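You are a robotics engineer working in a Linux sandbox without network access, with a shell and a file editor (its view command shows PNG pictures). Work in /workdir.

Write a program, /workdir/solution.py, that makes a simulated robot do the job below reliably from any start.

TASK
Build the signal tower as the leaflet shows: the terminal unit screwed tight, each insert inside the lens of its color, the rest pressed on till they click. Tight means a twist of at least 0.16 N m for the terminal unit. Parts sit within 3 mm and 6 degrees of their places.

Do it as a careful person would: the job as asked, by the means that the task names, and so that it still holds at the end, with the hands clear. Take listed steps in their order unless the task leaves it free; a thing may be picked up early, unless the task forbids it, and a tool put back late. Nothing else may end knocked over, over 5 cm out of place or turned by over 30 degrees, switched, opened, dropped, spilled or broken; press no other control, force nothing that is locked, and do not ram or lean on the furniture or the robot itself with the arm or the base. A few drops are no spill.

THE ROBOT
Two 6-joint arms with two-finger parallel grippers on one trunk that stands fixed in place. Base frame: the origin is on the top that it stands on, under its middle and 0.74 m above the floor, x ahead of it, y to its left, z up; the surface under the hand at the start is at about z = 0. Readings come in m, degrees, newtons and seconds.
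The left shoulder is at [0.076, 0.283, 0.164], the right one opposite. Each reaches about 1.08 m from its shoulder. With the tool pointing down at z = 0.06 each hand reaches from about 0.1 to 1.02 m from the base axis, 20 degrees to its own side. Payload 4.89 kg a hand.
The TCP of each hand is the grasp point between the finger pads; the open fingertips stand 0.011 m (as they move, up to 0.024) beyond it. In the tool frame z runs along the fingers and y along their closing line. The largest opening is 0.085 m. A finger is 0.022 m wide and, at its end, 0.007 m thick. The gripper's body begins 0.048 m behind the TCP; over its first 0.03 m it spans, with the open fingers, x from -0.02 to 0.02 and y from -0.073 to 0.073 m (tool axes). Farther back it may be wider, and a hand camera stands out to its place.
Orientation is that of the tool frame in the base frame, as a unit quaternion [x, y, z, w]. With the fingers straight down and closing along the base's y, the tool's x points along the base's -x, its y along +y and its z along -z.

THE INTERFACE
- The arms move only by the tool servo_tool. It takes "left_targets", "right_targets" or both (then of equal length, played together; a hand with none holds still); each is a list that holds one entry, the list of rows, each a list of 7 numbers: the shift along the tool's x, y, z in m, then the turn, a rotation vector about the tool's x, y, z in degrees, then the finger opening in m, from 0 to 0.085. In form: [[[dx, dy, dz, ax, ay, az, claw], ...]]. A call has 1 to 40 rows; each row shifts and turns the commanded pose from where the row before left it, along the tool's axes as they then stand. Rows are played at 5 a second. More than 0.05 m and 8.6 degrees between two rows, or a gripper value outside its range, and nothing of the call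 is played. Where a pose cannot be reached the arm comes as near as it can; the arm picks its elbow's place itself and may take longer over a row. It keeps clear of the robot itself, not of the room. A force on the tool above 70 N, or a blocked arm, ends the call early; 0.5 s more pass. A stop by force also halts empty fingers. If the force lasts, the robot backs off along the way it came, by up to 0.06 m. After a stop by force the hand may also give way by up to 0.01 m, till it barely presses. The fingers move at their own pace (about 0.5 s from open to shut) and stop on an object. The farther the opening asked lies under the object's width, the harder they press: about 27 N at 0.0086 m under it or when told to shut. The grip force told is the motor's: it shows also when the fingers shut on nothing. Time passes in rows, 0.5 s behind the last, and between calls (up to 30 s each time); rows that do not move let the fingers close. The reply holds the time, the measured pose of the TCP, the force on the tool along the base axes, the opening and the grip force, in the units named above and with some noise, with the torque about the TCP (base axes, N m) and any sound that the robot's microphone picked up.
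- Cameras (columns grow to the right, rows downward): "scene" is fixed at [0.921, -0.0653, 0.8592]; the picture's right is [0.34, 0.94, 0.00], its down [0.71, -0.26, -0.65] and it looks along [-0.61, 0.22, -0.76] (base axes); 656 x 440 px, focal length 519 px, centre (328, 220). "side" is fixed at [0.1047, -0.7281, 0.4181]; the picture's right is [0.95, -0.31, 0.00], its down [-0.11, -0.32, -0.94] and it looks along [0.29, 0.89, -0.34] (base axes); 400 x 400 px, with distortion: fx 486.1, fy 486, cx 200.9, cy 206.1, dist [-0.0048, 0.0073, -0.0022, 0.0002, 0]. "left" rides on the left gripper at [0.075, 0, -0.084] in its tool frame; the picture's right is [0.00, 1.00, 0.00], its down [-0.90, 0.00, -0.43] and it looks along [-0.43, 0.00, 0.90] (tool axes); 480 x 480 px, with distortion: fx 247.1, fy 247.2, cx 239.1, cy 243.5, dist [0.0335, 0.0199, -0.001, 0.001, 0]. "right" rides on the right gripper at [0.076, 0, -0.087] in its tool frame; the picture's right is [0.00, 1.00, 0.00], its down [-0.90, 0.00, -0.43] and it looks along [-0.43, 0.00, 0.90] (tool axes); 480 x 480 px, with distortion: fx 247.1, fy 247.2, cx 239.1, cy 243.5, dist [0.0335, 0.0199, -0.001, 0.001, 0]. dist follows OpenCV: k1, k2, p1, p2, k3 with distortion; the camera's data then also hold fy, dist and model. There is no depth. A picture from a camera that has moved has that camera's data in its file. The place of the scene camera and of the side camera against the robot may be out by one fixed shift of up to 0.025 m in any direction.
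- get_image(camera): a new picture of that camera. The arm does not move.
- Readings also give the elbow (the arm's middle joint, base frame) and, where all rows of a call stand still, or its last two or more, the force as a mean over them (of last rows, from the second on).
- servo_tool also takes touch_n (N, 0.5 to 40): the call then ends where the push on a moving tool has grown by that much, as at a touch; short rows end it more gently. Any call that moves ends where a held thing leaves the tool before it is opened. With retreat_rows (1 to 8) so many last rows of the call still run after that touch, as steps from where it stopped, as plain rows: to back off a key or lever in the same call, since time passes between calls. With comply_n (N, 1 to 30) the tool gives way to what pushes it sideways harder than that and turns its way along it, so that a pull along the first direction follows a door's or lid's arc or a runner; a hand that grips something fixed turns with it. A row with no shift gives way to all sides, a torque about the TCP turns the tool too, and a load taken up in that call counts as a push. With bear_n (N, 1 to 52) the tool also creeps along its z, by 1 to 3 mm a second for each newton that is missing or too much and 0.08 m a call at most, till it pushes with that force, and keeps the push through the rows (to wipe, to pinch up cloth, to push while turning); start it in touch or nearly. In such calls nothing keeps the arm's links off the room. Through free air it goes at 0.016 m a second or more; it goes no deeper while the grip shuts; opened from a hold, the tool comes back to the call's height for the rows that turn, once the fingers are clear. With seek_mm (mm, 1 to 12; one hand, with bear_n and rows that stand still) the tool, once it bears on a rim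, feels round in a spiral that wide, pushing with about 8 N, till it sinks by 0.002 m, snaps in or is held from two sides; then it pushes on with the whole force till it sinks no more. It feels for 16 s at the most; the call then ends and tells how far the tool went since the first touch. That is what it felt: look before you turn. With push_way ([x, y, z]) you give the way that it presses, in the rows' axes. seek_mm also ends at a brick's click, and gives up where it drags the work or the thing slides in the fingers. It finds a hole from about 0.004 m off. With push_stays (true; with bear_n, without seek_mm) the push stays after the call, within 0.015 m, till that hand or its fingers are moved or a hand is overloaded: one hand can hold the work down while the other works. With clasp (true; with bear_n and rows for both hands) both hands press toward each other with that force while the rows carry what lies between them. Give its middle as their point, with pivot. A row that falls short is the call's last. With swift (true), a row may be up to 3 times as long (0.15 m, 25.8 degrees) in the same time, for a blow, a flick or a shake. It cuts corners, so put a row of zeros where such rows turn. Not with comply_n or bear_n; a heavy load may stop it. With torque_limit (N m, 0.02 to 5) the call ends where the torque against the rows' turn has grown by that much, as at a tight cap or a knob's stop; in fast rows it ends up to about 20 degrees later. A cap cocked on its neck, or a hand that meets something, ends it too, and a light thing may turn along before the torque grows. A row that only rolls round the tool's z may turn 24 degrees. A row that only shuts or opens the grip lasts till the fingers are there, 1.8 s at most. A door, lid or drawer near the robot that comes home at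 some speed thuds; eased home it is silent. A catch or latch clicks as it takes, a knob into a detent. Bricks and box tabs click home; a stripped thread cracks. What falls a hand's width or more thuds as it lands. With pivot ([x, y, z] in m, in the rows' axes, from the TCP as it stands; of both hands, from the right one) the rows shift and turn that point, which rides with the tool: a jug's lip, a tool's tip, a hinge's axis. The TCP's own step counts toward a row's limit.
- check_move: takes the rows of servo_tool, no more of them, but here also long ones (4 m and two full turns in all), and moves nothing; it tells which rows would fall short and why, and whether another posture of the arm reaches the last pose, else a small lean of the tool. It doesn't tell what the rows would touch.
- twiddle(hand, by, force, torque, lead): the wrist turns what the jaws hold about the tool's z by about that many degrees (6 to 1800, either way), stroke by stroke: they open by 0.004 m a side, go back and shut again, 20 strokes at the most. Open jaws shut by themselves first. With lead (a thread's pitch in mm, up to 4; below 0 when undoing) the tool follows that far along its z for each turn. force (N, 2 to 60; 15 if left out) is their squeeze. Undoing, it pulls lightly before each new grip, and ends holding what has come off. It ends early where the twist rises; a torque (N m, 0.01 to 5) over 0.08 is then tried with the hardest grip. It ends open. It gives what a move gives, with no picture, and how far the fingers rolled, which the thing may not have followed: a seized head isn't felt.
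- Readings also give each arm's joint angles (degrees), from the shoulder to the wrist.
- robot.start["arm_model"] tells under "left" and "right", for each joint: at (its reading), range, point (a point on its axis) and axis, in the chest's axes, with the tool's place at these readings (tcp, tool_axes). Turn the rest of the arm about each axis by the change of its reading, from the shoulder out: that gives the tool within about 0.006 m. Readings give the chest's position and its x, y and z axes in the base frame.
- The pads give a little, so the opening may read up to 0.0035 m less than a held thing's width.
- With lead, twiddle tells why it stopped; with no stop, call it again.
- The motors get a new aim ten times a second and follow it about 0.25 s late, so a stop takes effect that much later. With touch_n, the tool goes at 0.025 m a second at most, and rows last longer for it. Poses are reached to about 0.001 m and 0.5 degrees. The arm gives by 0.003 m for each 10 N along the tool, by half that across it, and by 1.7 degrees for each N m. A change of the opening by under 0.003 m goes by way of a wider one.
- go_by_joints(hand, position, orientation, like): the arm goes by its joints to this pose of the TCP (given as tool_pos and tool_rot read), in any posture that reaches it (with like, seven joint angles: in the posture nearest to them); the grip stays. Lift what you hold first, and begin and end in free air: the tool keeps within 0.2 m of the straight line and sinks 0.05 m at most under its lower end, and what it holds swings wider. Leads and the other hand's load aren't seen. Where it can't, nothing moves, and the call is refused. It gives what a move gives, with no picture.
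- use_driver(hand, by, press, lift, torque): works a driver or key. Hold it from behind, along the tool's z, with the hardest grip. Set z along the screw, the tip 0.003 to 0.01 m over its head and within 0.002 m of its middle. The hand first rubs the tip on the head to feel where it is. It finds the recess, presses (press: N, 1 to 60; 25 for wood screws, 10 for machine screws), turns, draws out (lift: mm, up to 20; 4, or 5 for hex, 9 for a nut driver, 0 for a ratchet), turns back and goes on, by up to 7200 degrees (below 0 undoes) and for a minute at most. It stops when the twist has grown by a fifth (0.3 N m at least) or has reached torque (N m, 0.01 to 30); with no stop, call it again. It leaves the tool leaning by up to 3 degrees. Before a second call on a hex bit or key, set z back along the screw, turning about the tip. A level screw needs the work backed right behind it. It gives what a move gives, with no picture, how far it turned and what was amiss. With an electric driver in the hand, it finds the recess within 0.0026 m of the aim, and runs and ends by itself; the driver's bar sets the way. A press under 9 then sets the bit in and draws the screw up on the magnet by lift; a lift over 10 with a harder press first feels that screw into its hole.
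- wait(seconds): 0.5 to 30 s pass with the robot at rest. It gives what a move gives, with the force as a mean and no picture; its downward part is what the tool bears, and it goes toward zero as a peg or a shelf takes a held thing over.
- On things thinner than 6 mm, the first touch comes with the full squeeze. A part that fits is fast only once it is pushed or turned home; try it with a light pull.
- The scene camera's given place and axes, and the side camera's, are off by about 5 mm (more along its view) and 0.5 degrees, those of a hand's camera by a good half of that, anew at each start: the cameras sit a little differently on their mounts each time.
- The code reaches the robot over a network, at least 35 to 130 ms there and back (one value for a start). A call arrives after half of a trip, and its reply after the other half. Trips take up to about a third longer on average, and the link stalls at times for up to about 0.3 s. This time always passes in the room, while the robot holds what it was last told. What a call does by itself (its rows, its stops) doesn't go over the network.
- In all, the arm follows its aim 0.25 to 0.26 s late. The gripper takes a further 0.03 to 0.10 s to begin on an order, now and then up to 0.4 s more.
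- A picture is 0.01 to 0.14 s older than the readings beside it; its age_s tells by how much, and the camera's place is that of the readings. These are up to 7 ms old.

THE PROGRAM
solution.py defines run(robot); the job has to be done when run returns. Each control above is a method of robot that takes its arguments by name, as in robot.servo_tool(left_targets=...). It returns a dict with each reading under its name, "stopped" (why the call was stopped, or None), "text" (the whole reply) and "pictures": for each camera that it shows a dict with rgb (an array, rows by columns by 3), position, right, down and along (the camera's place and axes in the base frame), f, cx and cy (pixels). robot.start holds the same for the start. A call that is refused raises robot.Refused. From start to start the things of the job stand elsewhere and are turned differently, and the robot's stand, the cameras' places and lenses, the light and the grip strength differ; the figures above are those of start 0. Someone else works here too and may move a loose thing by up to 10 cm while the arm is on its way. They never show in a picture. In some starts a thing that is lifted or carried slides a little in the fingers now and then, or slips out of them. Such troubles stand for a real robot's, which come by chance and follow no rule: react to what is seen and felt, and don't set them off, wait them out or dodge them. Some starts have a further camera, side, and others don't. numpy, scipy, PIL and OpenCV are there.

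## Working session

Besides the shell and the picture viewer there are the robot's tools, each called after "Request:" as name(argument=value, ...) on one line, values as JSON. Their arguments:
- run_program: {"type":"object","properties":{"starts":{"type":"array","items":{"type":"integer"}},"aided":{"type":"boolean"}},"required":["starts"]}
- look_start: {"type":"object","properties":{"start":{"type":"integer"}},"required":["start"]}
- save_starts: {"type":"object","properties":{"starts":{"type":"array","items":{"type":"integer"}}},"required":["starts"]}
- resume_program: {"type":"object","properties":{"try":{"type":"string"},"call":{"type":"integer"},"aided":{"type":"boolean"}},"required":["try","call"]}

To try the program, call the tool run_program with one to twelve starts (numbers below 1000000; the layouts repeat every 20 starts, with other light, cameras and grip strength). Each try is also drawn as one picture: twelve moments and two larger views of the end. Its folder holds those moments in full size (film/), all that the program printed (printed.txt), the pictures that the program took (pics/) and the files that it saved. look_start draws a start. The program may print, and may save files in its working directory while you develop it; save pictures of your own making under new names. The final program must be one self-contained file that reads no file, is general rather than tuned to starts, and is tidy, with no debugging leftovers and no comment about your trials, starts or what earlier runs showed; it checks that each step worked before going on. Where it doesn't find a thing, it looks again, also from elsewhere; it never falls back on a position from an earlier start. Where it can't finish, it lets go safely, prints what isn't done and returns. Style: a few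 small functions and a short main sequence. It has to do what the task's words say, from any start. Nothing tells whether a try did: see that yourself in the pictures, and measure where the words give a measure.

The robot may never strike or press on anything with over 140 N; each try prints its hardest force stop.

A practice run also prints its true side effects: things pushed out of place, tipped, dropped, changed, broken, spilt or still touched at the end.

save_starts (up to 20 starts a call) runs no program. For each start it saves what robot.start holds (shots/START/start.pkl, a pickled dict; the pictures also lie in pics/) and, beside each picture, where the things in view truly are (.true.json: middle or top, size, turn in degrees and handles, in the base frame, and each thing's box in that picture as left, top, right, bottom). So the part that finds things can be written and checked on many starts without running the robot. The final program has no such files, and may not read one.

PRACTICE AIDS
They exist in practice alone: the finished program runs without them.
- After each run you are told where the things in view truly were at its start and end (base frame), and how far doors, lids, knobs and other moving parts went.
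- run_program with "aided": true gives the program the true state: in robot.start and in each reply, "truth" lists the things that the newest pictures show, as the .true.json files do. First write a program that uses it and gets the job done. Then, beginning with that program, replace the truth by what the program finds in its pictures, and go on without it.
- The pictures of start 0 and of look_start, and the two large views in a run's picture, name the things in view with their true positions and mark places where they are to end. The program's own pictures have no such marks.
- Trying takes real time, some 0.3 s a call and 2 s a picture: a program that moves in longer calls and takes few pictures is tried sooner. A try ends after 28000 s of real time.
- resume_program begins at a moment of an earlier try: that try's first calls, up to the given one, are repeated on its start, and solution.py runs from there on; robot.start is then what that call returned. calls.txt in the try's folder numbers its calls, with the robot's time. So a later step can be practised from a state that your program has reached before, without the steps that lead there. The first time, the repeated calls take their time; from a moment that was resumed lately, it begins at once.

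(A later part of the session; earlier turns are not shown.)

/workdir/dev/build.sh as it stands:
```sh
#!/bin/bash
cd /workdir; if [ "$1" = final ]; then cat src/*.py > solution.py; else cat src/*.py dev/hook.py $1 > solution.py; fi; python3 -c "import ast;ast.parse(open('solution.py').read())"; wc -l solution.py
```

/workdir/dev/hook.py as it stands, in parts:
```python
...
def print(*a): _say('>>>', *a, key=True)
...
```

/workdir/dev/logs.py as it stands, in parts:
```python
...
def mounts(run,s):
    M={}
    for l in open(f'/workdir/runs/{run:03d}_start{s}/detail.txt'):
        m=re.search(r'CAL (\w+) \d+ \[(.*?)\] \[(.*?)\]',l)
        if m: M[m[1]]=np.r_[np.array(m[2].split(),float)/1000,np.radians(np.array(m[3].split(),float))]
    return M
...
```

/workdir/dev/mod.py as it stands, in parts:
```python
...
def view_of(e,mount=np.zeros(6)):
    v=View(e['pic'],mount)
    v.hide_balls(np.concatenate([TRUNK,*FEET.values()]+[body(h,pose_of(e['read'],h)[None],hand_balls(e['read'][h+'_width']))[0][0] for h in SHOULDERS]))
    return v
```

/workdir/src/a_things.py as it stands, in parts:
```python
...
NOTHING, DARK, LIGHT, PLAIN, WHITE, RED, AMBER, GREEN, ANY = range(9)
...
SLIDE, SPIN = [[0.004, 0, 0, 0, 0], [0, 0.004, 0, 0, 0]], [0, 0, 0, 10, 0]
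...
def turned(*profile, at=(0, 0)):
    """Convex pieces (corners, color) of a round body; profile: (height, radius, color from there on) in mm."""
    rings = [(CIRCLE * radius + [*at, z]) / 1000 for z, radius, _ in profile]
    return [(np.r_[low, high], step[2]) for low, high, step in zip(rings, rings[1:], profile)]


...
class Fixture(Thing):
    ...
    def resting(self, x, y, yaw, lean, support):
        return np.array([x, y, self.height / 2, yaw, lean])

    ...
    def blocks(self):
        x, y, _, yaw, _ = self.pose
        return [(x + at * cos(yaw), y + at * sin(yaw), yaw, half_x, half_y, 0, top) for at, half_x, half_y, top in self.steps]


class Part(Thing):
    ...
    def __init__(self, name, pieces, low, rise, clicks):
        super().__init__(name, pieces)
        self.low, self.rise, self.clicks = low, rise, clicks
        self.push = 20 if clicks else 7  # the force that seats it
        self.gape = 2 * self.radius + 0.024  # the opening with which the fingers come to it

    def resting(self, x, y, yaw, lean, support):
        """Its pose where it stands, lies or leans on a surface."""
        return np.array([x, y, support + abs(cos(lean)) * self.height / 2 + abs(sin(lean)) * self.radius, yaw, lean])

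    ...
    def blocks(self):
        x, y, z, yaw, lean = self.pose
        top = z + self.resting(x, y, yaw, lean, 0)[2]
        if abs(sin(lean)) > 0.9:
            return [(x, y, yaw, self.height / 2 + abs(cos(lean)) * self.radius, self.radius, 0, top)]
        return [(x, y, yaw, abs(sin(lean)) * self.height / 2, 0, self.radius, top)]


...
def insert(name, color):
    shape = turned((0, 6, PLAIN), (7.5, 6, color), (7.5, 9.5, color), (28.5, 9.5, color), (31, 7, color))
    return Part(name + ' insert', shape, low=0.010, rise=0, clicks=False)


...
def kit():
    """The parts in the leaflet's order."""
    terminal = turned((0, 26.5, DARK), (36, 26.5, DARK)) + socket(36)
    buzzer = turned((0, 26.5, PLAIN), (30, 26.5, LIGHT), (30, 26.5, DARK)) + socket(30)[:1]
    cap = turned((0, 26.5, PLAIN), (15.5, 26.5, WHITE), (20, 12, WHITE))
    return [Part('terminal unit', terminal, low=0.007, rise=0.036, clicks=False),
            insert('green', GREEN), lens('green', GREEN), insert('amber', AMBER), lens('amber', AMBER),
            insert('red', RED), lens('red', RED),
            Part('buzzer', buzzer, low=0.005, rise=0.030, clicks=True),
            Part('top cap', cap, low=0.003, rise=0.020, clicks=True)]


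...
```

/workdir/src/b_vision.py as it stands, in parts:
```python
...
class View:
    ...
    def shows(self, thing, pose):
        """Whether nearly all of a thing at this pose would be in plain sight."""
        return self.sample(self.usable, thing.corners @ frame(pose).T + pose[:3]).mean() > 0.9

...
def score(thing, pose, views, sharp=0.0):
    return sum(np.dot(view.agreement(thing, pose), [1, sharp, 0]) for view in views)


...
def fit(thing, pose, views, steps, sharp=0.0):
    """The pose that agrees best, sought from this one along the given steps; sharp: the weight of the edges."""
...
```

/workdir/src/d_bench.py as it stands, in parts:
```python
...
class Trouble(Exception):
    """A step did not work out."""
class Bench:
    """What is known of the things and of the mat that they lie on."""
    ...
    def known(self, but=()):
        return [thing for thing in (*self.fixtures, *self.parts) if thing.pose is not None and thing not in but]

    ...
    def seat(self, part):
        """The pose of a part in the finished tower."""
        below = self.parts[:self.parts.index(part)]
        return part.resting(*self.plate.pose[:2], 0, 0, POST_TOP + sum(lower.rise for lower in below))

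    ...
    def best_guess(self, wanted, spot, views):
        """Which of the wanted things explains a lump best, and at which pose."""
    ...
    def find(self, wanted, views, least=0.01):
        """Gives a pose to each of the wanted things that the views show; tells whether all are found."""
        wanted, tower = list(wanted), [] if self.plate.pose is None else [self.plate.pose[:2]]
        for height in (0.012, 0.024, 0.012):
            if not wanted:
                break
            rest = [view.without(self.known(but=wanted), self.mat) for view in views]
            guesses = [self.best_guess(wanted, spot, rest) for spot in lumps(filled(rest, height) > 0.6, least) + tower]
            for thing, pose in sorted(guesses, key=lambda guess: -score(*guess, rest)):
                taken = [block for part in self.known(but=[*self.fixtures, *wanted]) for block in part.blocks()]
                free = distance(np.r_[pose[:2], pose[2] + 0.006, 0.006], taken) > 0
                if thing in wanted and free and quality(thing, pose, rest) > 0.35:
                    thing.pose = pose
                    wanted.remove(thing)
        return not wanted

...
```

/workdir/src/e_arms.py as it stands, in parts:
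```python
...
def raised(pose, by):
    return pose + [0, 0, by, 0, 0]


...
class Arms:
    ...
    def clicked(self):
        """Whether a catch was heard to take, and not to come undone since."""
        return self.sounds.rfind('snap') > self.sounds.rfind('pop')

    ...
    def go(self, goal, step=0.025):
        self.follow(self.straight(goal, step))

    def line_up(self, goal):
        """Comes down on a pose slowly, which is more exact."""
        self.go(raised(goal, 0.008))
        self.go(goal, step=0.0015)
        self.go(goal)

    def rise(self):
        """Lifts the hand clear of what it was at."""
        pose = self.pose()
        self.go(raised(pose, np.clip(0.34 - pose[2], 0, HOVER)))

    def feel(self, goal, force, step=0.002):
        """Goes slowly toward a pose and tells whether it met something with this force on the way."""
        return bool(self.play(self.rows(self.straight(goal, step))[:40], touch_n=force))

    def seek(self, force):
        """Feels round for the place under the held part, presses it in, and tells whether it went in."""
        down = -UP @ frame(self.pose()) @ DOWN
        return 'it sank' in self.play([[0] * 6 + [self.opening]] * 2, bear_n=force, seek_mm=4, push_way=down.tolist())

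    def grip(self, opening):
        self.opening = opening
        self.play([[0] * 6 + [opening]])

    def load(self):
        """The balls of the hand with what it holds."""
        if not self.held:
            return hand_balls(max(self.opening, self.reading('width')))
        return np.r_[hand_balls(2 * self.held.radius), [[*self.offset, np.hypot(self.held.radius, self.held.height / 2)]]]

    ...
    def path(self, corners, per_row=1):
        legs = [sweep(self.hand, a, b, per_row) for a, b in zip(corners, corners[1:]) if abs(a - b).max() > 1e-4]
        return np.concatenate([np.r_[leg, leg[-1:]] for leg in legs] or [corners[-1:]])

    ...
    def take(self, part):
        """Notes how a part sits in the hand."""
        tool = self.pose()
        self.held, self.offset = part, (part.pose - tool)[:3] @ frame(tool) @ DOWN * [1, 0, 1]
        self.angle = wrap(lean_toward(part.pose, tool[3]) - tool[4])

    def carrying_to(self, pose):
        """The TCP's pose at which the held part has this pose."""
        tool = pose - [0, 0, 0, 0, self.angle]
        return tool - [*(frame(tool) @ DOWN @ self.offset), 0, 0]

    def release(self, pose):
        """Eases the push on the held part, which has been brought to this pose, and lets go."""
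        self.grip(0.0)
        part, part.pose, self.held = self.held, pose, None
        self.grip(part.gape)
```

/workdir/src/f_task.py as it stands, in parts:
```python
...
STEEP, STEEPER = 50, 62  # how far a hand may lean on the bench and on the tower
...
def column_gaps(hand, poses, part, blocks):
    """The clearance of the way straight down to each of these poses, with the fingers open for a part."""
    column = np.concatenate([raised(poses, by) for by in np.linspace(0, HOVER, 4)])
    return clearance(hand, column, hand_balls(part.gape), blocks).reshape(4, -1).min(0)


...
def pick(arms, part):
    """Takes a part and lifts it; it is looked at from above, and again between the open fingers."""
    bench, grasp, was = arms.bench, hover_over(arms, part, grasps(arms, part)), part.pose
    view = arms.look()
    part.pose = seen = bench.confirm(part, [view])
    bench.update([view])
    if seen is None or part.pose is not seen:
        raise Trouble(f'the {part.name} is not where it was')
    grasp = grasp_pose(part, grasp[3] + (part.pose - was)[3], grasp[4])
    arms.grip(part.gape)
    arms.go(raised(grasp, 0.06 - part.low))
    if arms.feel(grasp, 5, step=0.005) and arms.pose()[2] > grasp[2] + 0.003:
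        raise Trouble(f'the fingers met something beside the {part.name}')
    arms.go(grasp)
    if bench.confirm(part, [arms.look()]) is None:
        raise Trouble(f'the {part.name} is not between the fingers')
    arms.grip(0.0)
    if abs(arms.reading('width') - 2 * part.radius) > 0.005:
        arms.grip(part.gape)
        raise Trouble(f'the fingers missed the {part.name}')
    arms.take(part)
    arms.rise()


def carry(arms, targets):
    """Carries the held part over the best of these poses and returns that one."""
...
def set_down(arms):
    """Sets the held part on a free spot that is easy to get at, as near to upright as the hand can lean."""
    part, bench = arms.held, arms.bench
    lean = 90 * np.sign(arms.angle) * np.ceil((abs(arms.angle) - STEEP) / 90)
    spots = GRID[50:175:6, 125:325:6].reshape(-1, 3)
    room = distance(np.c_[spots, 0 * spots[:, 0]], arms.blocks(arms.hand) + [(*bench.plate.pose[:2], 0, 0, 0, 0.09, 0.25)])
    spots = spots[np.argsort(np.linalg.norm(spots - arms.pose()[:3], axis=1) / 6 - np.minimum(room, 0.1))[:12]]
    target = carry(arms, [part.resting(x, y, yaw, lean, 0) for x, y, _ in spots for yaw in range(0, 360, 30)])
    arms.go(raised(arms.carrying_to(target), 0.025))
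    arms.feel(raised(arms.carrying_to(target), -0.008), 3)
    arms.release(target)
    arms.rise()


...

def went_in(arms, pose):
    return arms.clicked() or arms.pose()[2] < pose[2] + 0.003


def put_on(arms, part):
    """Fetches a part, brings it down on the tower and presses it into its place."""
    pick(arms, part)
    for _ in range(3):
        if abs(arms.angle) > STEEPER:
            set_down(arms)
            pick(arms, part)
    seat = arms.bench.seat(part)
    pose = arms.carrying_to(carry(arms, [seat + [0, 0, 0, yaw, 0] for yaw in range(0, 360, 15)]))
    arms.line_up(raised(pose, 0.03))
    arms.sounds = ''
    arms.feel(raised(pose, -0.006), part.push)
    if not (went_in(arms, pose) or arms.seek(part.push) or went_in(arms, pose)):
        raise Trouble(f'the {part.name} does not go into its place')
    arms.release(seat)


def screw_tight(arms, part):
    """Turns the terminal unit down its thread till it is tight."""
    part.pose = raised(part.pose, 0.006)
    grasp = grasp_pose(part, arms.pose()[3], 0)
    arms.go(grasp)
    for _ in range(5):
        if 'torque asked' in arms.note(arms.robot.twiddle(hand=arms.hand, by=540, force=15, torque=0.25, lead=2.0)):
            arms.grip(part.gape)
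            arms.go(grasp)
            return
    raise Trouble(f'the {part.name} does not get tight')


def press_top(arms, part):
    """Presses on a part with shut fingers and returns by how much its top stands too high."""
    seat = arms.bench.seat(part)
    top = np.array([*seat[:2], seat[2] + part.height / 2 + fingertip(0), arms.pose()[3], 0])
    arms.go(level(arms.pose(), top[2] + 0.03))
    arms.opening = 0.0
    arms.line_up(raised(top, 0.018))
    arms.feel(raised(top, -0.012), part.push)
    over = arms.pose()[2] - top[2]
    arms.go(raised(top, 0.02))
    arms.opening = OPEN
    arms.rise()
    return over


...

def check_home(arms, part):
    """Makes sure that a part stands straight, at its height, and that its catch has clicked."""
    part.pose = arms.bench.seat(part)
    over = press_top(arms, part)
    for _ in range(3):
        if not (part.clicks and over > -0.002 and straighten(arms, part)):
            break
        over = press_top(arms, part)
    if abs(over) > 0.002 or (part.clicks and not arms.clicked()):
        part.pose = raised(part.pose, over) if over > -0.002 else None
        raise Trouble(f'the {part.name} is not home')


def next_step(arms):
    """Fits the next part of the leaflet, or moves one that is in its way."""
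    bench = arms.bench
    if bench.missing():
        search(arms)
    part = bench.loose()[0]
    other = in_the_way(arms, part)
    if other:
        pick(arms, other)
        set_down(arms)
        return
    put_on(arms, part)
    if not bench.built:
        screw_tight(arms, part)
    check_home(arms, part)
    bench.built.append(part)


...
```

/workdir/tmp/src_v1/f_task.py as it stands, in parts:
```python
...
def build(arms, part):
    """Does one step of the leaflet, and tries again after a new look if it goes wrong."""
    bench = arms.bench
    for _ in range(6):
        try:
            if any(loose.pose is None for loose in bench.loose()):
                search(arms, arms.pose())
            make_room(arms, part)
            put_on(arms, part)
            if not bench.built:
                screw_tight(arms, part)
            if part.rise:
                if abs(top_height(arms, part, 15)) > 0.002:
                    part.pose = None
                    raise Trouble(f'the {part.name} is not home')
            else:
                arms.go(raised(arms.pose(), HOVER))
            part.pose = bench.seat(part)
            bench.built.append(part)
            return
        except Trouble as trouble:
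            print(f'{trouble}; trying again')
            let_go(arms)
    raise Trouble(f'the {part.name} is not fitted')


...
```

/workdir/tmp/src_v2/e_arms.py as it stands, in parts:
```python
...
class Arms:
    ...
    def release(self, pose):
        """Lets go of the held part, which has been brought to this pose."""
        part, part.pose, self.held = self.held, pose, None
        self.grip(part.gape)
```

```bash
cd /workdir && cat src/b_vision.py
```

```text
# ---------------------------------------------------------------- seeing

GRID = np.stack(np.meshgrid(np.arange(-0.1, 0.9, 0.004), np.arange(-0.9, 0.9, 0.004), [0.0], indexing='ij'), -1)[:, :, 0]


def ramp(value, zero, one):
    return np.clip((value - zero) / (one - zero), 0, 1)


def color_shares(rgb):
    """For each pixel, from 0 to 1: how well it agrees with each color. The blue mat sets the white balance."""
    rgb = cv2.GaussianBlur(rgb.astype(np.float32), (0, 0), 0.6) + 4
    blue = (rgb[..., 2] > 1.35 * rgb[..., 0]) & (rgb[..., 2] > 1.1 * rgb[..., 1]) & (rgb[..., 2] > 60)
    rgb /= np.median(rgb[blue], 0) if blue.any() else rgb.mean()
    u, v, glow = np.log(rgb[..., 0] / rgb[..., 1]), np.log(rgb[..., 1] / rgb[..., 2]), rgb.mean(2)
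    clear = ((np.hypot(u, v) < 0.08) & (glow > 0.5)).astype(np.float32)
    light = (cv2.blur(glow * clear, (81, 81)) + 0.01) / (cv2.blur(clear, (81, 81)) + 0.01)
    glow = np.log(glow / light)
    red = ramp(u - v, 0.15, 0.5)
    green = ramp(v - u, 0.15, 0.5) * ramp(u, 0.22, 0.07)
    amber = ramp(v, 0.38, 0.68) * ramp(u, 0.1, 0.25) * (1 - red)
    rest = np.maximum(0, 1 - red - green - amber)
    blueness = np.maximum(0, rgb[..., 2] - 0.6 * rgb[..., 0]) / 0.4 / light
    mat = rest * ramp(blueness / np.maximum(cv2.dilate(blueness, np.ones((7, 7))), 0.6), 0.3, 0.7)
    plain = rest - mat
    dark, white = plain * ramp(glow, -0.2, -0.6), plain * ramp(glow, -0.05, 0.3)
    return np.dstack([0 * mat + 0.5, dark, plain - dark, 0.75 * plain, white, red, amber, green, 1 - mat])


def edge_strengths(rgb):
    """Between neighboring rows and columns: 1 on the very crest of a color edge, else near 0."""
    smooth = cv2.GaussianBlur(rgb.astype(np.float32), (0, 0), 0.7)
    floor = 1.5 + 0.03 * smooth.mean(2)
    steps = [np.linalg.norm(np.diff(smooth, axis=axis, append=smooth.take([-1], axis)), axis=2) for axis in (0, 1)]
    return [(step / np.maximum(cv2.dilate(step, np.ones(size)), 2 * floor)) ** 2 for step, size in zip(steps, ((7, 1), (1, 7)))]


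class View:
    """An undistorted picture of a hand camera, as evidence from -100 to 100 for each color."""

    def __init__(self, picture, mount):
        self.given_axes = Rotation.from_matrix(np.array([picture[k] for k in ('right', 'down', 'along')]).T)
        self.given_place = np.array(picture['position'])
        self.lens = np.array([[picture['f'], 0, picture['cx']], [0, picture['fy'], picture['cy']], [0, 0, 1]])
        raw, bend = np.ascontiguousarray(picture['rgb']), np.array(picture['dist'])
        self.rgb = cv2.undistort(raw, self.lens, bend)
        self.usable = cv2.undistort(np.full(raw.shape[:2], 255, np.uint8), self.lens, bend) == 255
        self.evidence = np.round(200 * color_shares(self.rgb) - 100).astype(np.int8)
        self.edges = edge_strengths(self.rgb)
        self.remount(mount)

    def remount(self, mount):
        """Applies the camera's shift and turn on its mount, both in its own axes."""
        self.place = self.given_place + self.given_axes.apply(mount[:3])
        self.axes = (self.given_axes * Rotation.from_rotvec(mount[3:])).as_matrix()

    def project(self, points):
        seen = (points - self.place) @ self.axes
        depth = np.maximum(seen[..., 2:], 0.02 * abs(seen).sum(-1, keepdims=True))
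        return seen[..., :2] / depth * self.lens.diagonal()[:2] + self.lens[:2, 2]

    def sample(self, image, points):
        """The values of an image where a grid of points shows; 0 outside."""
        return cv2.remap(image.astype(np.float32), self.project(points).astype(np.float32), None, cv2.INTER_LINEAR)

    def draw(self, thing, pose):
        """The window of the picture that a thing takes up, and its colors in there."""
        axes = frame(pose)
        pixels = self.project(thing.corners @ axes.T + pose[:3])
        low = np.clip(pixels.min((0, 1)) - 4, 0, self.usable.shape[::-1]).astype(int)
        high = np.clip(pixels.max((0, 1)) + 5, 0, self.usable.shape[::-1]).astype(int)
        canvas = np.zeros((high - low)[::-1], np.uint8)
        if canvas.size:
            outward = pixels - pixels.mean(1, keepdims=True)
            pixels -= 0.5 * outward / (np.hypot(outward[..., :1], outward[..., 1:]) + 0.1)  # filling adds half a pixel
            for k in np.argsort(-abs(thing.levels - (self.place - pose[:3]) @ axes[:, 2])):
                paint(canvas, pixels[k] - low, thing.colors[k])
        return np.s_[low[1]:high[1], low[0]:high[0]], canvas

    def hide_balls(self, balls):
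        """Takes the robot's own body out of the evidence."""
        hidden = np.zeros(self.usable.shape, np.uint8)
        for *centre, radius in balls:
            sight = centre - self.place
            if sight @ self.axes[:, 2] > radius / 2:
                rim = (1.1 * radius + 0.004) * CIRCLE[:, :2] @ np.linalg.svd([sight])[2][1:]
                paint(hidden, self.project(centre + rim), 1)
        self.usable &= hidden == 0

    def without(self, known, mat=None):
        """A copy in which known parts hide what they cover; known fixtures and all beyond the mat speak for nothing."""
        view = copy.copy(self)
        view.usable, view.evidence = self.usable.copy(), self.evidence.copy()
        if mat is not None:
            rays = np.dstack([*np.indices(self.usable.shape)[::-1], self.usable * 0 + 1]) @ (self.axes @ np.linalg.inv(self.lens)).T
            ground = self.place[:2] + rays[..., :2] * self.place[2] / np.maximum(-rays[..., 2:], 1e-3)
            room = ((ground < mat[0]) | (ground > mat[1])).any(2)
            view.evidence[room] = np.minimum(view.evidence[room], 0)
        for thing in known:
            window, canvas = self.draw(thing, thing.pose)
            if not canvas.size:
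                continue
            evidence = view.evidence[window]
            agreeing = np.take_along_axis(self.evidence[window], canvas[..., None], 2)[..., 0] > 0
            covered = widened(canvas > 0) & widened(agreeing)
            if isinstance(thing, Part):
                view.usable[window] &= ~covered
            else:
                covered &= agreeing | (evidence[..., RED:ANY].max(2) <= 0)
                evidence[covered] = np.minimum(evidence[covered], 0)
        return view

    def shows(self, thing, pose):
        """Whether nearly all of a thing at this pose would be in plain sight."""
        return self.sample(self.usable, thing.corners @ frame(pose).T + pose[:3]).mean() > 0.9

    def agreement(self, thing, pose):
        """For a thing at this pose: agreeing less disagreeing pixels, the edges that it meets, its usable pixels."""
        window, canvas = self.draw(thing, pose)
        usable = self.usable[window]
        rows, columns = np.nonzero(canvas * usable)
        edges = (self.edges[0][window][:-1][(canvas[1:] != canvas[:-1]) & usable[1:]].sum()
                 + self.edges[1][window][:, :-1][(canvas[:, 1:] != canvas[:, :-1]) & usable[:, 1:]].sum())
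        return self.evidence[window][rows, columns, canvas[rows, columns]].sum() / 100, edges, len(rows)


def widened(mask):
    return cv2.dilate(mask.astype(np.uint8), np.ones((5, 5))) > 0


def paint(canvas, pixels, value):
    cv2.fillConvexPoly(canvas, cv2.convexHull(np.round(pixels * 16).astype(np.int32)), value, shift=4)


def score(thing, pose, views, sharp=0.0):
    return sum(np.dot(view.agreement(thing, pose), [1, sharp, 0]) for view in views)


def quality(thing, pose, views):
    """From -1 to 1: how well the usable pixels of a thing agree with it."""
    agree, _, count = np.sum([view.agreement(thing, pose) for view in views], 0)
    return agree / (count + 20)


def fit(thing, pose, views, steps, sharp=0.0):
    """The pose that agrees best, sought from this one along the given steps; sharp: the weight of the edges."""
    steps = np.array(steps, float)
    start = np.r_[np.zeros((1, len(steps))), np.eye(len(steps))]
    best = optimize.minimize(lambda amounts: -score(thing, pose + amounts @ steps, views, sharp), start[0], method='Nelder-Mead',
                             options=dict(initial_simplex=start, xatol=0.05 if sharp else 0.2, fatol=np.inf))
    return pose + best.x @ steps


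def fit_finely(thing, pose, views, steps):
    return fit(thing, fit(thing, pose, views, steps), views, np.multiply(steps, 0.3), sharp=3.0)


def filled(views, z):
    """Over the grid at this height: 1 where all views show something, 0 where they show the mat, nan where none looks."""
    seen = sum(view.sample(view.usable, GRID + [0, 0, z]) for view in views)
    stuff = sum(view.sample(view.usable * (view.evidence[..., ANY] > 0), GRID + [0, 0, z]) for view in views)
    return stuff / np.where(seen > 0.5, seen, np.nan)


def lumps(cells, least):
    """The middles of the lumps among these grid cells that are at least this wide, the widest first."""
    depth, found = ndimage.gaussian_filter(ndimage.distance_transform_edt(cells) * 0.004, 0.7), []
    while depth.max() > least / 2 and len(found) < 16:
        middle = GRID[np.unravel_index(depth.argmax(), depth.shape)]
        depth[np.linalg.norm(GRID - middle, axis=2) < 1.1 * depth.max() + 0.006] = 0
        found.append(middle[:2])
    return found
```

```bash
cd /workdir && cat src/c_body.py; cat dev/exp6.py; cat tmp/t4.py
```

```text
# ---------------------------------------------------------------- the robot's body

SHOULDERS = {'left': np.array([0.06, 0.42, 0.164]), 'right': np.array([0.06, -0.42, 0.164])}
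UPPER_ARM, FOREARM, WRIST_SIDE, WRIST_LINK, HAND = 0.425, 0.392, 0.134, 0.1, 0.242
DOWN = np.diag([-1.0, 1.0, -1.0])
UP = np.array([0.0, 0.0, 1.0])


def rod(start, end, radius, count):
    """Balls (x, y, z, radius) from one point to another."""
    centres = np.linspace(start, end, count, axis=-2)
    return np.concatenate([centres, np.full(centres.shape[:-1] + (1,), radius)], -1)


TRUNK = np.r_[rod([0, 0, 0.01], [0, 0, 0.09], 0.054, 4), rod([-0.02, 0, 0.13], [-0.07, 0, 0.73], 0.035, 18)]
FEET = {hand: rod(shoulder * [1, 1, 0], shoulder, 0.08, 4) for hand, shoulder in SHOULDERS.items()}


def fingertip(opening):
    """How far the fingertips stand beyond the TCP."""
    return np.interp(opening, [0.02, 0.055, 0.07, 0.085], [0.024, 0.0205, 0.017, 0.011])


def hand_balls(opening):
    """Balls in the tool's frame that fill the pads (the first 20), the knuckles, the palm and the camera."""
    tip, y = fingertip(opening), opening / 2
    pads = [rod([x, s * (y + 0.003), tip - 0.005], [x, s * (y + 0.007), tip - 0.04], 0.0058, 5)
            for x in (-0.0055, 0.0055) for s in (-1, 1)]
    knuckles = [rod([0, s * (y + 0.011), tip - 0.055], [0, s * 0.046, -0.08], 0.021, 3) for s in (-1, 1)]
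    return np.concatenate(pads + knuckles + [rod([0, 0, -0.085], [0, 0, -0.2], 0.04, 5),
                                             rod([-0.033, 0, -0.1], [0.081, 0, -0.1], 0.027, 3)])


def heading(hand, wrist):
    """The direction in degrees of the plane in which the arm bends."""
    x, y = (wrist - SHOULDERS[hand])[..., :2].T
    side = np.sign(SHOULDERS[hand][1])
    return np.degrees(np.arctan2(y, x) + side * np.arcsin(np.minimum(1, WRIST_SIDE / np.hypot(x, y))))


def body(hand, poses, balls):
    """The balls of the hand and the arm at each of these TCP poses, and whether the joints reach it."""
    shoulder, axes = SHOULDERS[hand], frame(poses) @ DOWN
    wrist = poses[:, :3] - HAND * axes[:, :, 2]
    angle, side = heading(hand, wrist), np.sign(shoulder[1])
    across = np.c_[-sin(angle), cos(angle), 0 * angle]
    link = np.cross(axes[:, :, 2], across)
    bend = np.linalg.norm(link, axis=1)
    link /= bend[:, None] + 1e-9
    inward = -side * WRIST_SIDE * across
    end = wrist - WRIST_LINK * link - inward
    span = np.linalg.norm(end - shoulder, axis=1, keepdims=True)
    along, aim = (span ** 2 + UPPER_ARM ** 2 - FOREARM ** 2) / (2 * span), (end - shoulder) / span
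    elbow = shoulder + along * aim + np.sqrt(np.maximum(0, UPPER_ARM ** 2 - along ** 2)) * np.cross(aim, across)
    reached = ((0.168 < span[:, 0]) & (span[:, 0] < 0.81) & (bend > 0.4) & (abs(angle) < 168)
               & (np.hypot(*(wrist - shoulder)[:, :2].T) > 0.17) & ((axes[:, :, 0] * link).sum(1) < cos(14)))
    tool = np.dstack([poses[:, None, :3] + balls[:, :3] @ axes.transpose(0, 2, 1), np.tile(balls[:, 3], (len(poses), 1))])
    links = [rod(end + inward, wrist, 0.062, 3), rod(end, end + inward, 0.08, 3), rod(elbow, end, 0.07, 7),
             rod(shoulder + inward, elbow + inward, 0.075, 6)]
    return np.concatenate([tool] + links, 1), reached


def distance(balls, blocks):
    """From each ball to the nearest block. A block stands on the bench: (x, y, yaw, half x, half y, rounding, top)."""
    x, y, z, radius = np.moveaxis(balls, -1, 0)
    least = np.inf
    for at_x, at_y, yaw, half_x, half_y, rounding, top in blocks:
        u = np.maximum(0, abs((x - at_x) * cos(yaw) + (y - at_y) * sin(yaw)) - half_x)
        v = np.maximum(0, abs((y - at_y) * cos(yaw) - (x - at_x) * sin(yaw)) - half_y)
        least = np.minimum(least, np.maximum(0, np.sqrt(u * u + v * v) - rounding) ** 2 + np.maximum(0, z - top) ** 2)
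    return np.sqrt(least) - radius


def clearance(hand, poses, balls, blocks):
    """The least distance of hand and arm from the blocks at each pose, and of all but the pads from the bench."""
    balls, reached = body(hand, poses, balls)
    gaps = np.minimum(distance(balls, blocks).min(1), (balls[:, 20:, 2] - balls[:, 20:, 3]).min(1) + 0.01)
    return np.where(reached, gaps, -1)


def sweep(hand, start, goal, per_row=1):
    """Poses from one pose to another that go round the arm's foot, spaced for the rows of a move."""
    ends = np.array([start, goal], float)
    facing = heading(hand, ends[:, :3] - HAND * (frame(ends) @ DOWN)[:, :, 2])
    x, y = (ends[:, :2] - SHOULDERS[hand][:2]).T
    polar = np.c_[np.degrees(np.arctan2(y, x)), np.hypot(x, y), ends[:, 2], facing + wrap(ends[:, 3] - facing), ends[:, 4]]
    change = polar[1] - polar[0]
    length = np.linalg.norm([np.radians(change[0]) * polar[:, 1].max(), change[1], change[2]])
    rows = int(max(length / 0.04, np.hypot(change[3], change[4]) / 8)) + 1
    bearing, distance, *rest = np.linspace(*polar, rows * per_row + 1)[1:].T
    return np.column_stack([SHOULDERS[hand][:2] + np.c_[distance * cos(bearing), distance * sin(bearing)], *rest])


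_RNG = np.random.default_rng(int(_time.time()*1000) % 100000)
_follow = Arms.follow; _DROPS = collections.Counter()
def _follow2(s, poses):
    if s.held and len(poses) > 3 and _DROPS[s.held.name] < 1 and _RNG.random() < 0.27:
        k = int(_RNG.integers(1, min(len(poses), 36))); _DROPS[s.held.name] += 1
        rows = s.rows(poses[:k + 1]); rows[-1][6] = 2 * s.held.radius + 0.008
        rows += [[0]*6 + [rows[-1][6]], [0]*7]
        _say('DROP', s.held.name, np.round(poses[k][:3]*1000), 'tower', np.round(s.bench.plate.pose[:2]*1000), key=True)
        s.play(rows); s.play([[0]*7])
    _follow(s, poses)
Arms.follow = _follow2
import sys; sys.path.insert(0,'dev')
from mod import *; from logs import *
import time, os
NAME={'insert':'led insert','lens':'lens module','unit':'terminal unit','buzzer':'buzzer','cap':'top cap','leaflet':'leaflet','stand':'lamp stand'}
def mounts2(run,s):
    M={}; last=0; f=f'/workdir/runs/{run:03d}_start{s}/detail.txt'
    for l in open(f if os.path.exists(f) else f.replace('detail','printed')):
        m=re.search(r'\[\s*(\d+) t.*CAL (\w+) \d+ \[(.*?)\] \[(.*?)\] \[(.*?)\]',l)
        if m: M[m[2]]=np.r_[np.array(m[3].split(),float)/1000,np.radians(np.array(m[4].split(),float))]; last=int(m[1]); pl=np.array(m[5].split(),float)/[1000,1000,1000,1,1]
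    return M,last,pl
for a in sys.argv[1:]:
    run,s=map(int,a.split(':'))
    d,P=load(run,s); M,last,pl=mounts2(run,s); P=[e for e in P if e['k']<=last]
    T=[t for e in P for t in e['truth']]
    vs=[view_of(e,M[e['hand']]) for e in P]; v0=[view_of(e) for e in P[:4]]; b=Bench(); t0=time.time()
    b.measure_mat(v0); ok=b.find([b.leaflet],v0,0.14) and b.find([b.plate],v0,0.07); b.plate.pose=pl; b.find([b.stand],vs,0.035); b.find(b.parts,vs)
    out=[]
    for th in (*b.fixtures,*b.parts):
        n=NAME.get(th.name.split()[-1])
        if th.pose is None: out.append(th.name+' MISSING'); continue
        if n is None: continue
        t=min((t for t in T if t['name']==n),key=lambda t:np.linalg.norm(t['centre']-th.pose[:3]))
        e=np.round((th.pose[:3]-t['centre'])*1000).astype(int); q=quality(th,th.pose,vs)
        if abs(e).max()>(3 if th in b.parts else 10) or q<0.5 or th.pose[4]: out.append(f"{th.name} {e.tolist()} q{q:.2f}"+(f" LEAN {th.pose[3:].round()}" if th.pose[4] else ''))
    print(a,ok,'%.0fs'%(time.time()-t0),'; '.join(out),flush=True)
```

View /workdir/tmp/a.png

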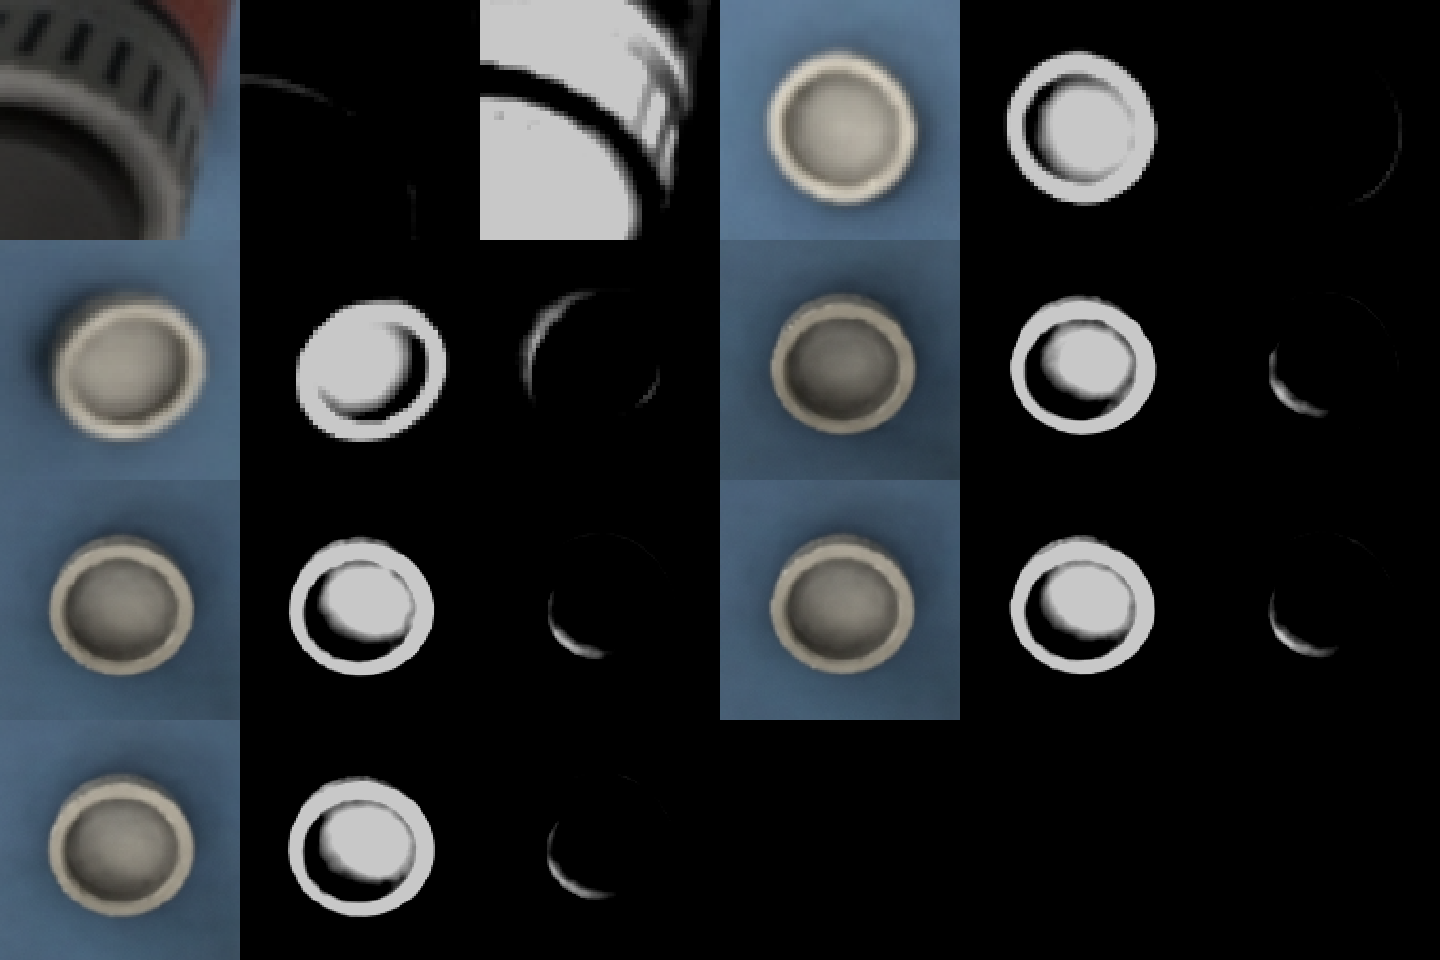

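```bash
cd /workdir && cat tmp/v3.py; cat dev/logs.py; cat dev/tower.py; ls runs | tail -12
```

```text
import sys; sys.path.insert(0,'dev')
from mod import *; from logs import *
ims=[]; cap=kit()[-1]
d,P=load(22,11); M=mounts(22,11)
for k in (481,484,487,490,515,524,549):
    e=min(P,key=lambda e:abs(e['k']-k)); v=view_of(e,M[e['hand']])
    t=[t for t in e['truth'] if t['name']=='top cap']
    if not t: continue
    c=np.array(t[0]['centre']); px=v.project(c); r=int(0.04*247/np.linalg.norm(v.place-c)*1.2)
    w=np.s_[max(0,int(px[1])-r):int(px[1])+r,max(0,int(px[0])-r):int(px[0])+r]
    ims+= [cv2.resize(x[w],(240,240),interpolation=cv2.INTER_NEAREST) for x in (v.rgb,cv2.cvtColor((v.evidence[...,WHITE]+100).astype(np.uint8),cv2.COLOR_GRAY2RGB),cv2.cvtColor((v.evidence[...,DARK]+100).astype(np.uint8),cv2.COLOR_GRAY2RGB))]
    print(k,[round(quality(cap,fit(cap,np.r_[c,0,l],[v],SLIDE),[v]),2) for l in (0,180)])
sheet(ims,6,'tmp/a.png')
import pickle, glob, numpy as np
def load(run, s):
    d=pickle.load(open(f'/workdir/runs/{run:03d}_start{s}/log.pkl','rb'))
    last=d['start']; out=[]
    for k,(name,kw,r) in enumerate(d['log']):
        if 'left_tool_pos' in r and r['left_tool_pos'] is not None: last=r
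        if name=='get_image': out.append(dict(k=k+1,hand=kw['camera'],pic=r['pictures'][kw['camera']],read=last,truth=r.get('truth')))
    return d,out
import re
def mounts(run,s):
    M={}
    for l in open(f'/workdir/runs/{run:03d}_start{s}/detail.txt'):
        m=re.search(r'CAL (\w+) \d+ \[(.*?)\] \[(.*?)\]',l)
        if m: M[m[1]]=np.r_[np.array(m[2].split(),float)/1000,np.radians(np.array(m[3].split(),float))]
    return M
def steps(run,s):
    """call number -> name of the part being built"""
    out=[]
    for l in open(f'/workdir/runs/{run:03d}_start{s}/detail.txt'):
        m=re.match(r'\[\s*(\d+) t=\d+\] hover (.*) (left|right)$',l.strip())
        if m: out.append((int(m[1]),m[2]))
    return out
import sys; sys.path.insert(0,'/workdir/dev')
from logs import *
def stack(r,axis):
    ts=[t for t in r.get('truth') or [] if np.hypot(*(np.array(t['centre'][:2])-axis))<0.02 and 'insert' not in t['name'] and t['centre'][2]<0.26]
    return sorted(ts,key=lambda t:t['centre'][2])
def axis_of(d):
    for name,kw,r in d['log'][::-1]:
        for t in r.get('truth') or []:
            if t['name']=='terminal unit': return np.round(np.array(t['centre'][:2])*100)/100
def fmt(ts,axis): return ' '.join('(%d,%d,%d|%d)'%(*np.round((np.array(t['centre'])-[*axis,0])*1000),t['tilt']) for t in ts)
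if __name__=='__main__':
    run=int(sys.argv[1])
    if sys.argv[2]=='end':
        for f in sorted(glob.glob(f'/workdir/runs/{run:03d}_start*')):
            s=int(f.split('start')[-1]); d,P=load(run,s); a=axis_of(d)
            print(s,fmt(stack(d['log'][-1][2],a),a))
    else:
        d,P=load(run,int(sys.argv[2])); a=axis_of(d); last=None
        for k,(name,kw,r) in enumerate(d['log']):
            if name=='check_move': continue
            f=fmt(stack(r,a),a)
            if f!=last and f: print(k+1,name[:5],{x:y for x,y in kw.items() if 'targ' not in x and x!='push_way'},f,r.get('heard') or '')
            last=f
021_start12
021_start17
021_start4
021_start9
022_start1
022_start11
022_start13
022_start16
022_start2
022_start3
022_start6
022_start7
```

```bash
cd /workdir && cp -r src tmp/src_v3 && python3 - <<'EOF'
import re
def sub(f, a, b):
    s = open(f).read(); assert s.count(a) == 1, (f, a, s.count(a)); open(f, 'w').write(s.replace(a, b))
A, D, E, F = ['src/' + n + '.py' for n in ('a_things', 'd_bench', 'e_arms', 'f_task')]
sub(A, """    cap = turned((0, 26.5, PLAIN), (15.5, 26.5, WHITE), (20, 12, WHITE))""",
       """    cap = turned((0, 20.5, PLAIN), (0, 20.5, WHITE), (0, 26.5, PLAIN), (15.5, 26.5, WHITE), (20, 12, WHITE))""")
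sub(A, """        self.push = 20 if clicks else 7  # the force that seats it
""", """        self.entry = 0.004 if clicks else 0.006 if rise else 0  # how far over its seat it rests when laid on
""")
sub(D, """self.known(but=[*self.fixtures, *wanted]) for block""", """self.known(but=[*self.fixtures, *wanted, *self.built[-1:]]) for block""")
sub(E, """    def feel(self, goal, force, step=0.002):""", '''    def lift(self):
        """Lifts the held part and tells whether it came along; one that sits fast is let go."""
        fast = self.feel(raised(self.pose(), 0.012), 15)
        if fast:
            self.release(None)
        self.rise()
        return not fast

    def feel(self, goal, force, step=0.002):''')
sub(E, '''        """Eases the push on the held part, which has been brought to this pose, and lets go."""
        self.grip(0.0)
''', '''        """Lets go of the held part, which has been brought to this pose."""
''')
sub(F, '''    """Takes a part and lifts it; it is looked at from above, and again between the open fingers."""''',
       '''    """Takes a part and tells whether it lifts; it is looked at from above, and again between the open fingers."""''')
sub(F, """    arms.take(part)
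    arms.rise()
""", """    arms.take(part)
    return arms.lift()
""")
sub(F, """    spots = spots[np.argsort(np.linalg.norm(spots - arms.pose()[:3], axis=1) / 6 - np.minimum(room, 0.1))[:12]]
    target = carry(arms, [part.resting(x, y, yaw, lean, 0) for x, y, _ in spots for yaw in range(0, 360, 30)])
    arms.go(raised(arms.carrying_to(target), 0.025))
""", """    spots = spots[np.argsort(np.linalg.norm(spots - arms.pose()[:3], axis=1) / 6 - np.minimum(room, 0.1))[:60]]
    targets = np.array([part.resting(x, y, yaw, lean, 0) for x, y, _ in spots for yaw in range(0, 360, 30)])
    regrasps = raised(np.c_[targets[:, :4], np.clip(targets[:, 4], -45, 45)], 0.01)
    gaps = column_gaps(arms.hand, regrasps, part, arms.blocks(arms.hand))
    target = carry(arms, targets[gaps >= min(0.012, gaps.max() - 0.005)][:150])
    arms.go(raised(arms.carrying_to(target), 0.04))
""")
sub(F, """    arms.rise()
    if arms.held:
        set_down(arms)
""", """    if not arms.held:
        arms.rise()
    elif arms.lift():
        set_down(arms)
""")
s = open(F).read()
a, b = s.index('def went_in'), s.index('def screw_tight')
s = s[:a] + '''def put_on(arms, part):
    """Fetches a part and lays it on the tower; the fingers leave it before a catch takes, which they could undo."""
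    for _ in range(4):
        if not pick(arms, part):
            return
        if abs(arms.angle) <= STEEPER:
            break
        set_down(arms)
    else:
        raise Trouble(f'the {part.name} does not come upright')
    rest = raised(arms.bench.seat(part), part.entry)
    pose = arms.carrying_to(carry(arms, [rest + [0, 0, 0, yaw, 0] for yaw in range(0, 360, 15)]))
    arms.line_up(raised(pose, 0.03 - part.entry))
    arms.sounds = ''
    arms.feel(raised(pose, -0.008), 3 if part.clicks else 7, step=0.001)
    sank = not part.clicks and arms.pose()[2] > pose[2] + 0.002 and arms.seek(7)
    if not sank and arms.pose()[2] > pose[2] + (0.009 if part.rise else 0.003):
        raise Trouble(f'the {part.name} does not go into its place')
    arms.release(rest)


''' + s[b:]
open(F, 'w').write(s)
sub(F, """    part.pose = raised(part.pose, 0.006)
    grasp = grasp_pose""", """    part.pose = raised(arms.bench.seat(part), part.entry)
    grasp = grasp_pose""")
sub(F, """    arms.feel(raised(top, -0.012), part.push)
    over = arms.pose()[2] - top[2]
""", """    arms.feel(raised(top, -0.012), 20 if part.clicks else 7)
    over = arms.pose()[2] - top[2]
    part.pose = raised(seat, over)
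""")
sub(F, '''    """Makes sure that a part stands straight, at its height, and that its catch has clicked."""
    part.pose = arms.bench.seat(part)
''', '''    """Presses a part home and makes sure that it stands straight, at its height, and that its catch has clicked."""
''')
sub(F, """        part.pose = raised(part.pose, over) if over > -0.002 else None
        raise Trouble(f'the {part.name} is not home')
""", """        part.pose = None
        raise Trouble(f'the {part.name} is not home')
    part.pose = arms.bench.seat(part)
""")
sub(F, """        pick(arms, other)
        set_down(arms)
        return""", """        if pick(arms, other):
            set_down(arms)
        return""")
EOF
sed -i 's/check_home/press_home/g' src/f_task.py; dev/build.sh; cat dev/mod.py; python3 tmp/v3.py
```

```text
1172 solution.py
import glob
exec(''.join(open(f).read() for f in sorted(glob.glob('/workdir/src/*.py'))), globals())
PAL=np.array([[0,0,0],[40,40,40],[170,170,170],[110,110,110],[255,255,255],[255,0,0],[255,170,0],[0,200,0],[255,0,255]],float)
def classimg(v):
    e=(v.evidence.astype(float)+100)/200
    im=(1-e[...,ANY,None])*np.array([60,110,200.])+sum(e[...,k,None]*PAL[k] for k in (DARK,LIGHT,RED,AMBER,GREEN))+e[...,WHITE,None]*85
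    im[~v.usable]*=0.5
    return np.clip(im,0,255).astype(np.uint8)
def overlay(v,things,img=None,scale=1,col=(255,255,0)):
    im=cv2.resize((v.rgb if img is None else img),None,fx=scale,fy=scale,interpolation=cv2.INTER_CUBIC)
    for t,p in things:
        if p is None: continue
        px=(v.project(t.corners@frame(p).T+p[:3])+0.5)*scale-0.5
        for q in px:
            cv2.polylines(im,[cv2.convexHull(np.round(q*16).astype(np.int32))],True,col,1,cv2.LINE_AA,4)
    return im
def sheet(ims,cols,out):
    H=max(i.shape[0] for i in ims); W=max(i.shape[1] for i in ims)
    ims=[cv2.copyMakeBorder(i,0,H-i.shape[0],0,W-i.shape[1],0) for i in ims]
    while len(ims)%cols: ims.append(np.zeros_like(ims[0]))
    cv2.imwrite(out,np.vstack([np.hstack(ims[k:k+cols]) for k in range(0,len(ims),cols)])[:,:,::-1])
def pose_of(r,h):
    R=Rotation.from_quat(r[h+'_tool_rot']).as_matrix()@DOWN
    yaw=np.degrees(np.arctan2(-R[0,1],R[1,1])); lean=np.degrees(np.arctan2(R[2,0],R[2,2]))
    return np.r_[r[h+'_tool_pos'],yaw,lean]
def view_of(e,mount=np.zeros(6)):
    v=View(e['pic'],mount)
    v.hide_balls(np.concatenate([TRUNK,*FEET.values()]+[body(h,pose_of(e['read'],h)[None],hand_balls(e['read'][h+'_width']))[0][0] for h in SHOULDERS]))
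    return v
481 [np.float64(-0.69), np.float64(0.02)]
484 [np.float64(0.68), np.float64(0.66)]
487 [np.float64(0.6), np.float64(0.64)]
490 [np.float64(0.43), np.float64(0.61)]
515 [np.float64(0.49), np.float64(0.63)]
524 [np.float64(0.47), np.float64(0.63)]
549 [np.float64(0.49), np.float64(0.62)]
```

```bash
cd /workdir && cat > tmp/v4.py <<'EOF'
import sys; sys.path.insert(0,'dev')
from mod import *; from logs import *
d,P=load(22,11); M=mounts(22,11); b=Bench(); cap=b.parts[-1]
for ks in ((484,),(487,),(484,487),(490,),(515,)):
    es=[min(P,key=lambda e:abs(e['k']-k)) for k in ks]; vs=[view_of(e,M[e['hand']]) for e in es]
    c=np.array([t for t in es[0]['truth'] if t['name']=='top cap'][0]['centre'])
    print(ks,b.best_guess([cap],c[:2]+0.002,vs)[1].round(3),[round(score(cap,fit(cap,np.r_[c,0,l],vs,SLIDE),vs,1.0)) for l in (0,180)])
# upright caps, single views
import collections
res=[]
for run,s in ((21,4),(21,9),(21,12),(21,17),(22,3),(22,2),(22,6)):
    d,P=load(run,s); M=mounts(run,s)
    for e in P[:40]:
        t=[t for t in e['truth'] if t['name']=='top cap']
        if not t or t[0]['tilt']>3: continue
        c=np.array(t[0]['centre']); v=view_of(e,M[e['hand']])
        if not v.shows(cap,np.r_[c,0,0]): continue
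        sc=[score(cap,fit(cap,np.r_[c,0,l],[v],SLIDE),[v],1.0) for l in (0,180)]
        res.append((s,e['k'],round(sc[0]),round(sc[1])))
print(len(res),[r for r in res if r[3]>0.9*r[2]])
EOF
python3 tmp/v4.py; for s in $(seq 0 19); do ls -d runs/*_start$s | while read d; do [ -f $d/log.pkl ] && grep -l CAL $d/detail.txt $d/printed.txt 2>/dev/null | head -1; done | tail -1; done | sed 's/runs\/0*//; s/_start/:/; s/\/.*//' | tr '\n' ' ' | tee tmp/all20.txt
```

```text
(484,) [ 2.89e-01 -1.30e-01  1.00e-02  0.00e+00  1.80e+02] [884, 932]
(487,) [ 2.89e-01 -1.30e-01  1.00e-02  0.00e+00  1.80e+02] [669, 782]
(484, 487) [ 2.89e-01 -1.30e-01  1.00e-02  0.00e+00  1.80e+02] [1489, 1714]
(490,) [ 2.89e-01 -1.29e-01  1.00e-02  0.00e+00  1.80e+02] [1866, 2871]
(515,) [ 1.94e-01 -1.86e-01  1.00e-02  0.00e+00  1.80e+02] [2135, 3013]
69 []
19:0 22:1 22:2 22:3 21:4 19:5 22:6 22:7 15:8 21:9 19:10 22:11 21:12 22:13 19:14 19:15 22:16 21:17 20:18 19:19 
```

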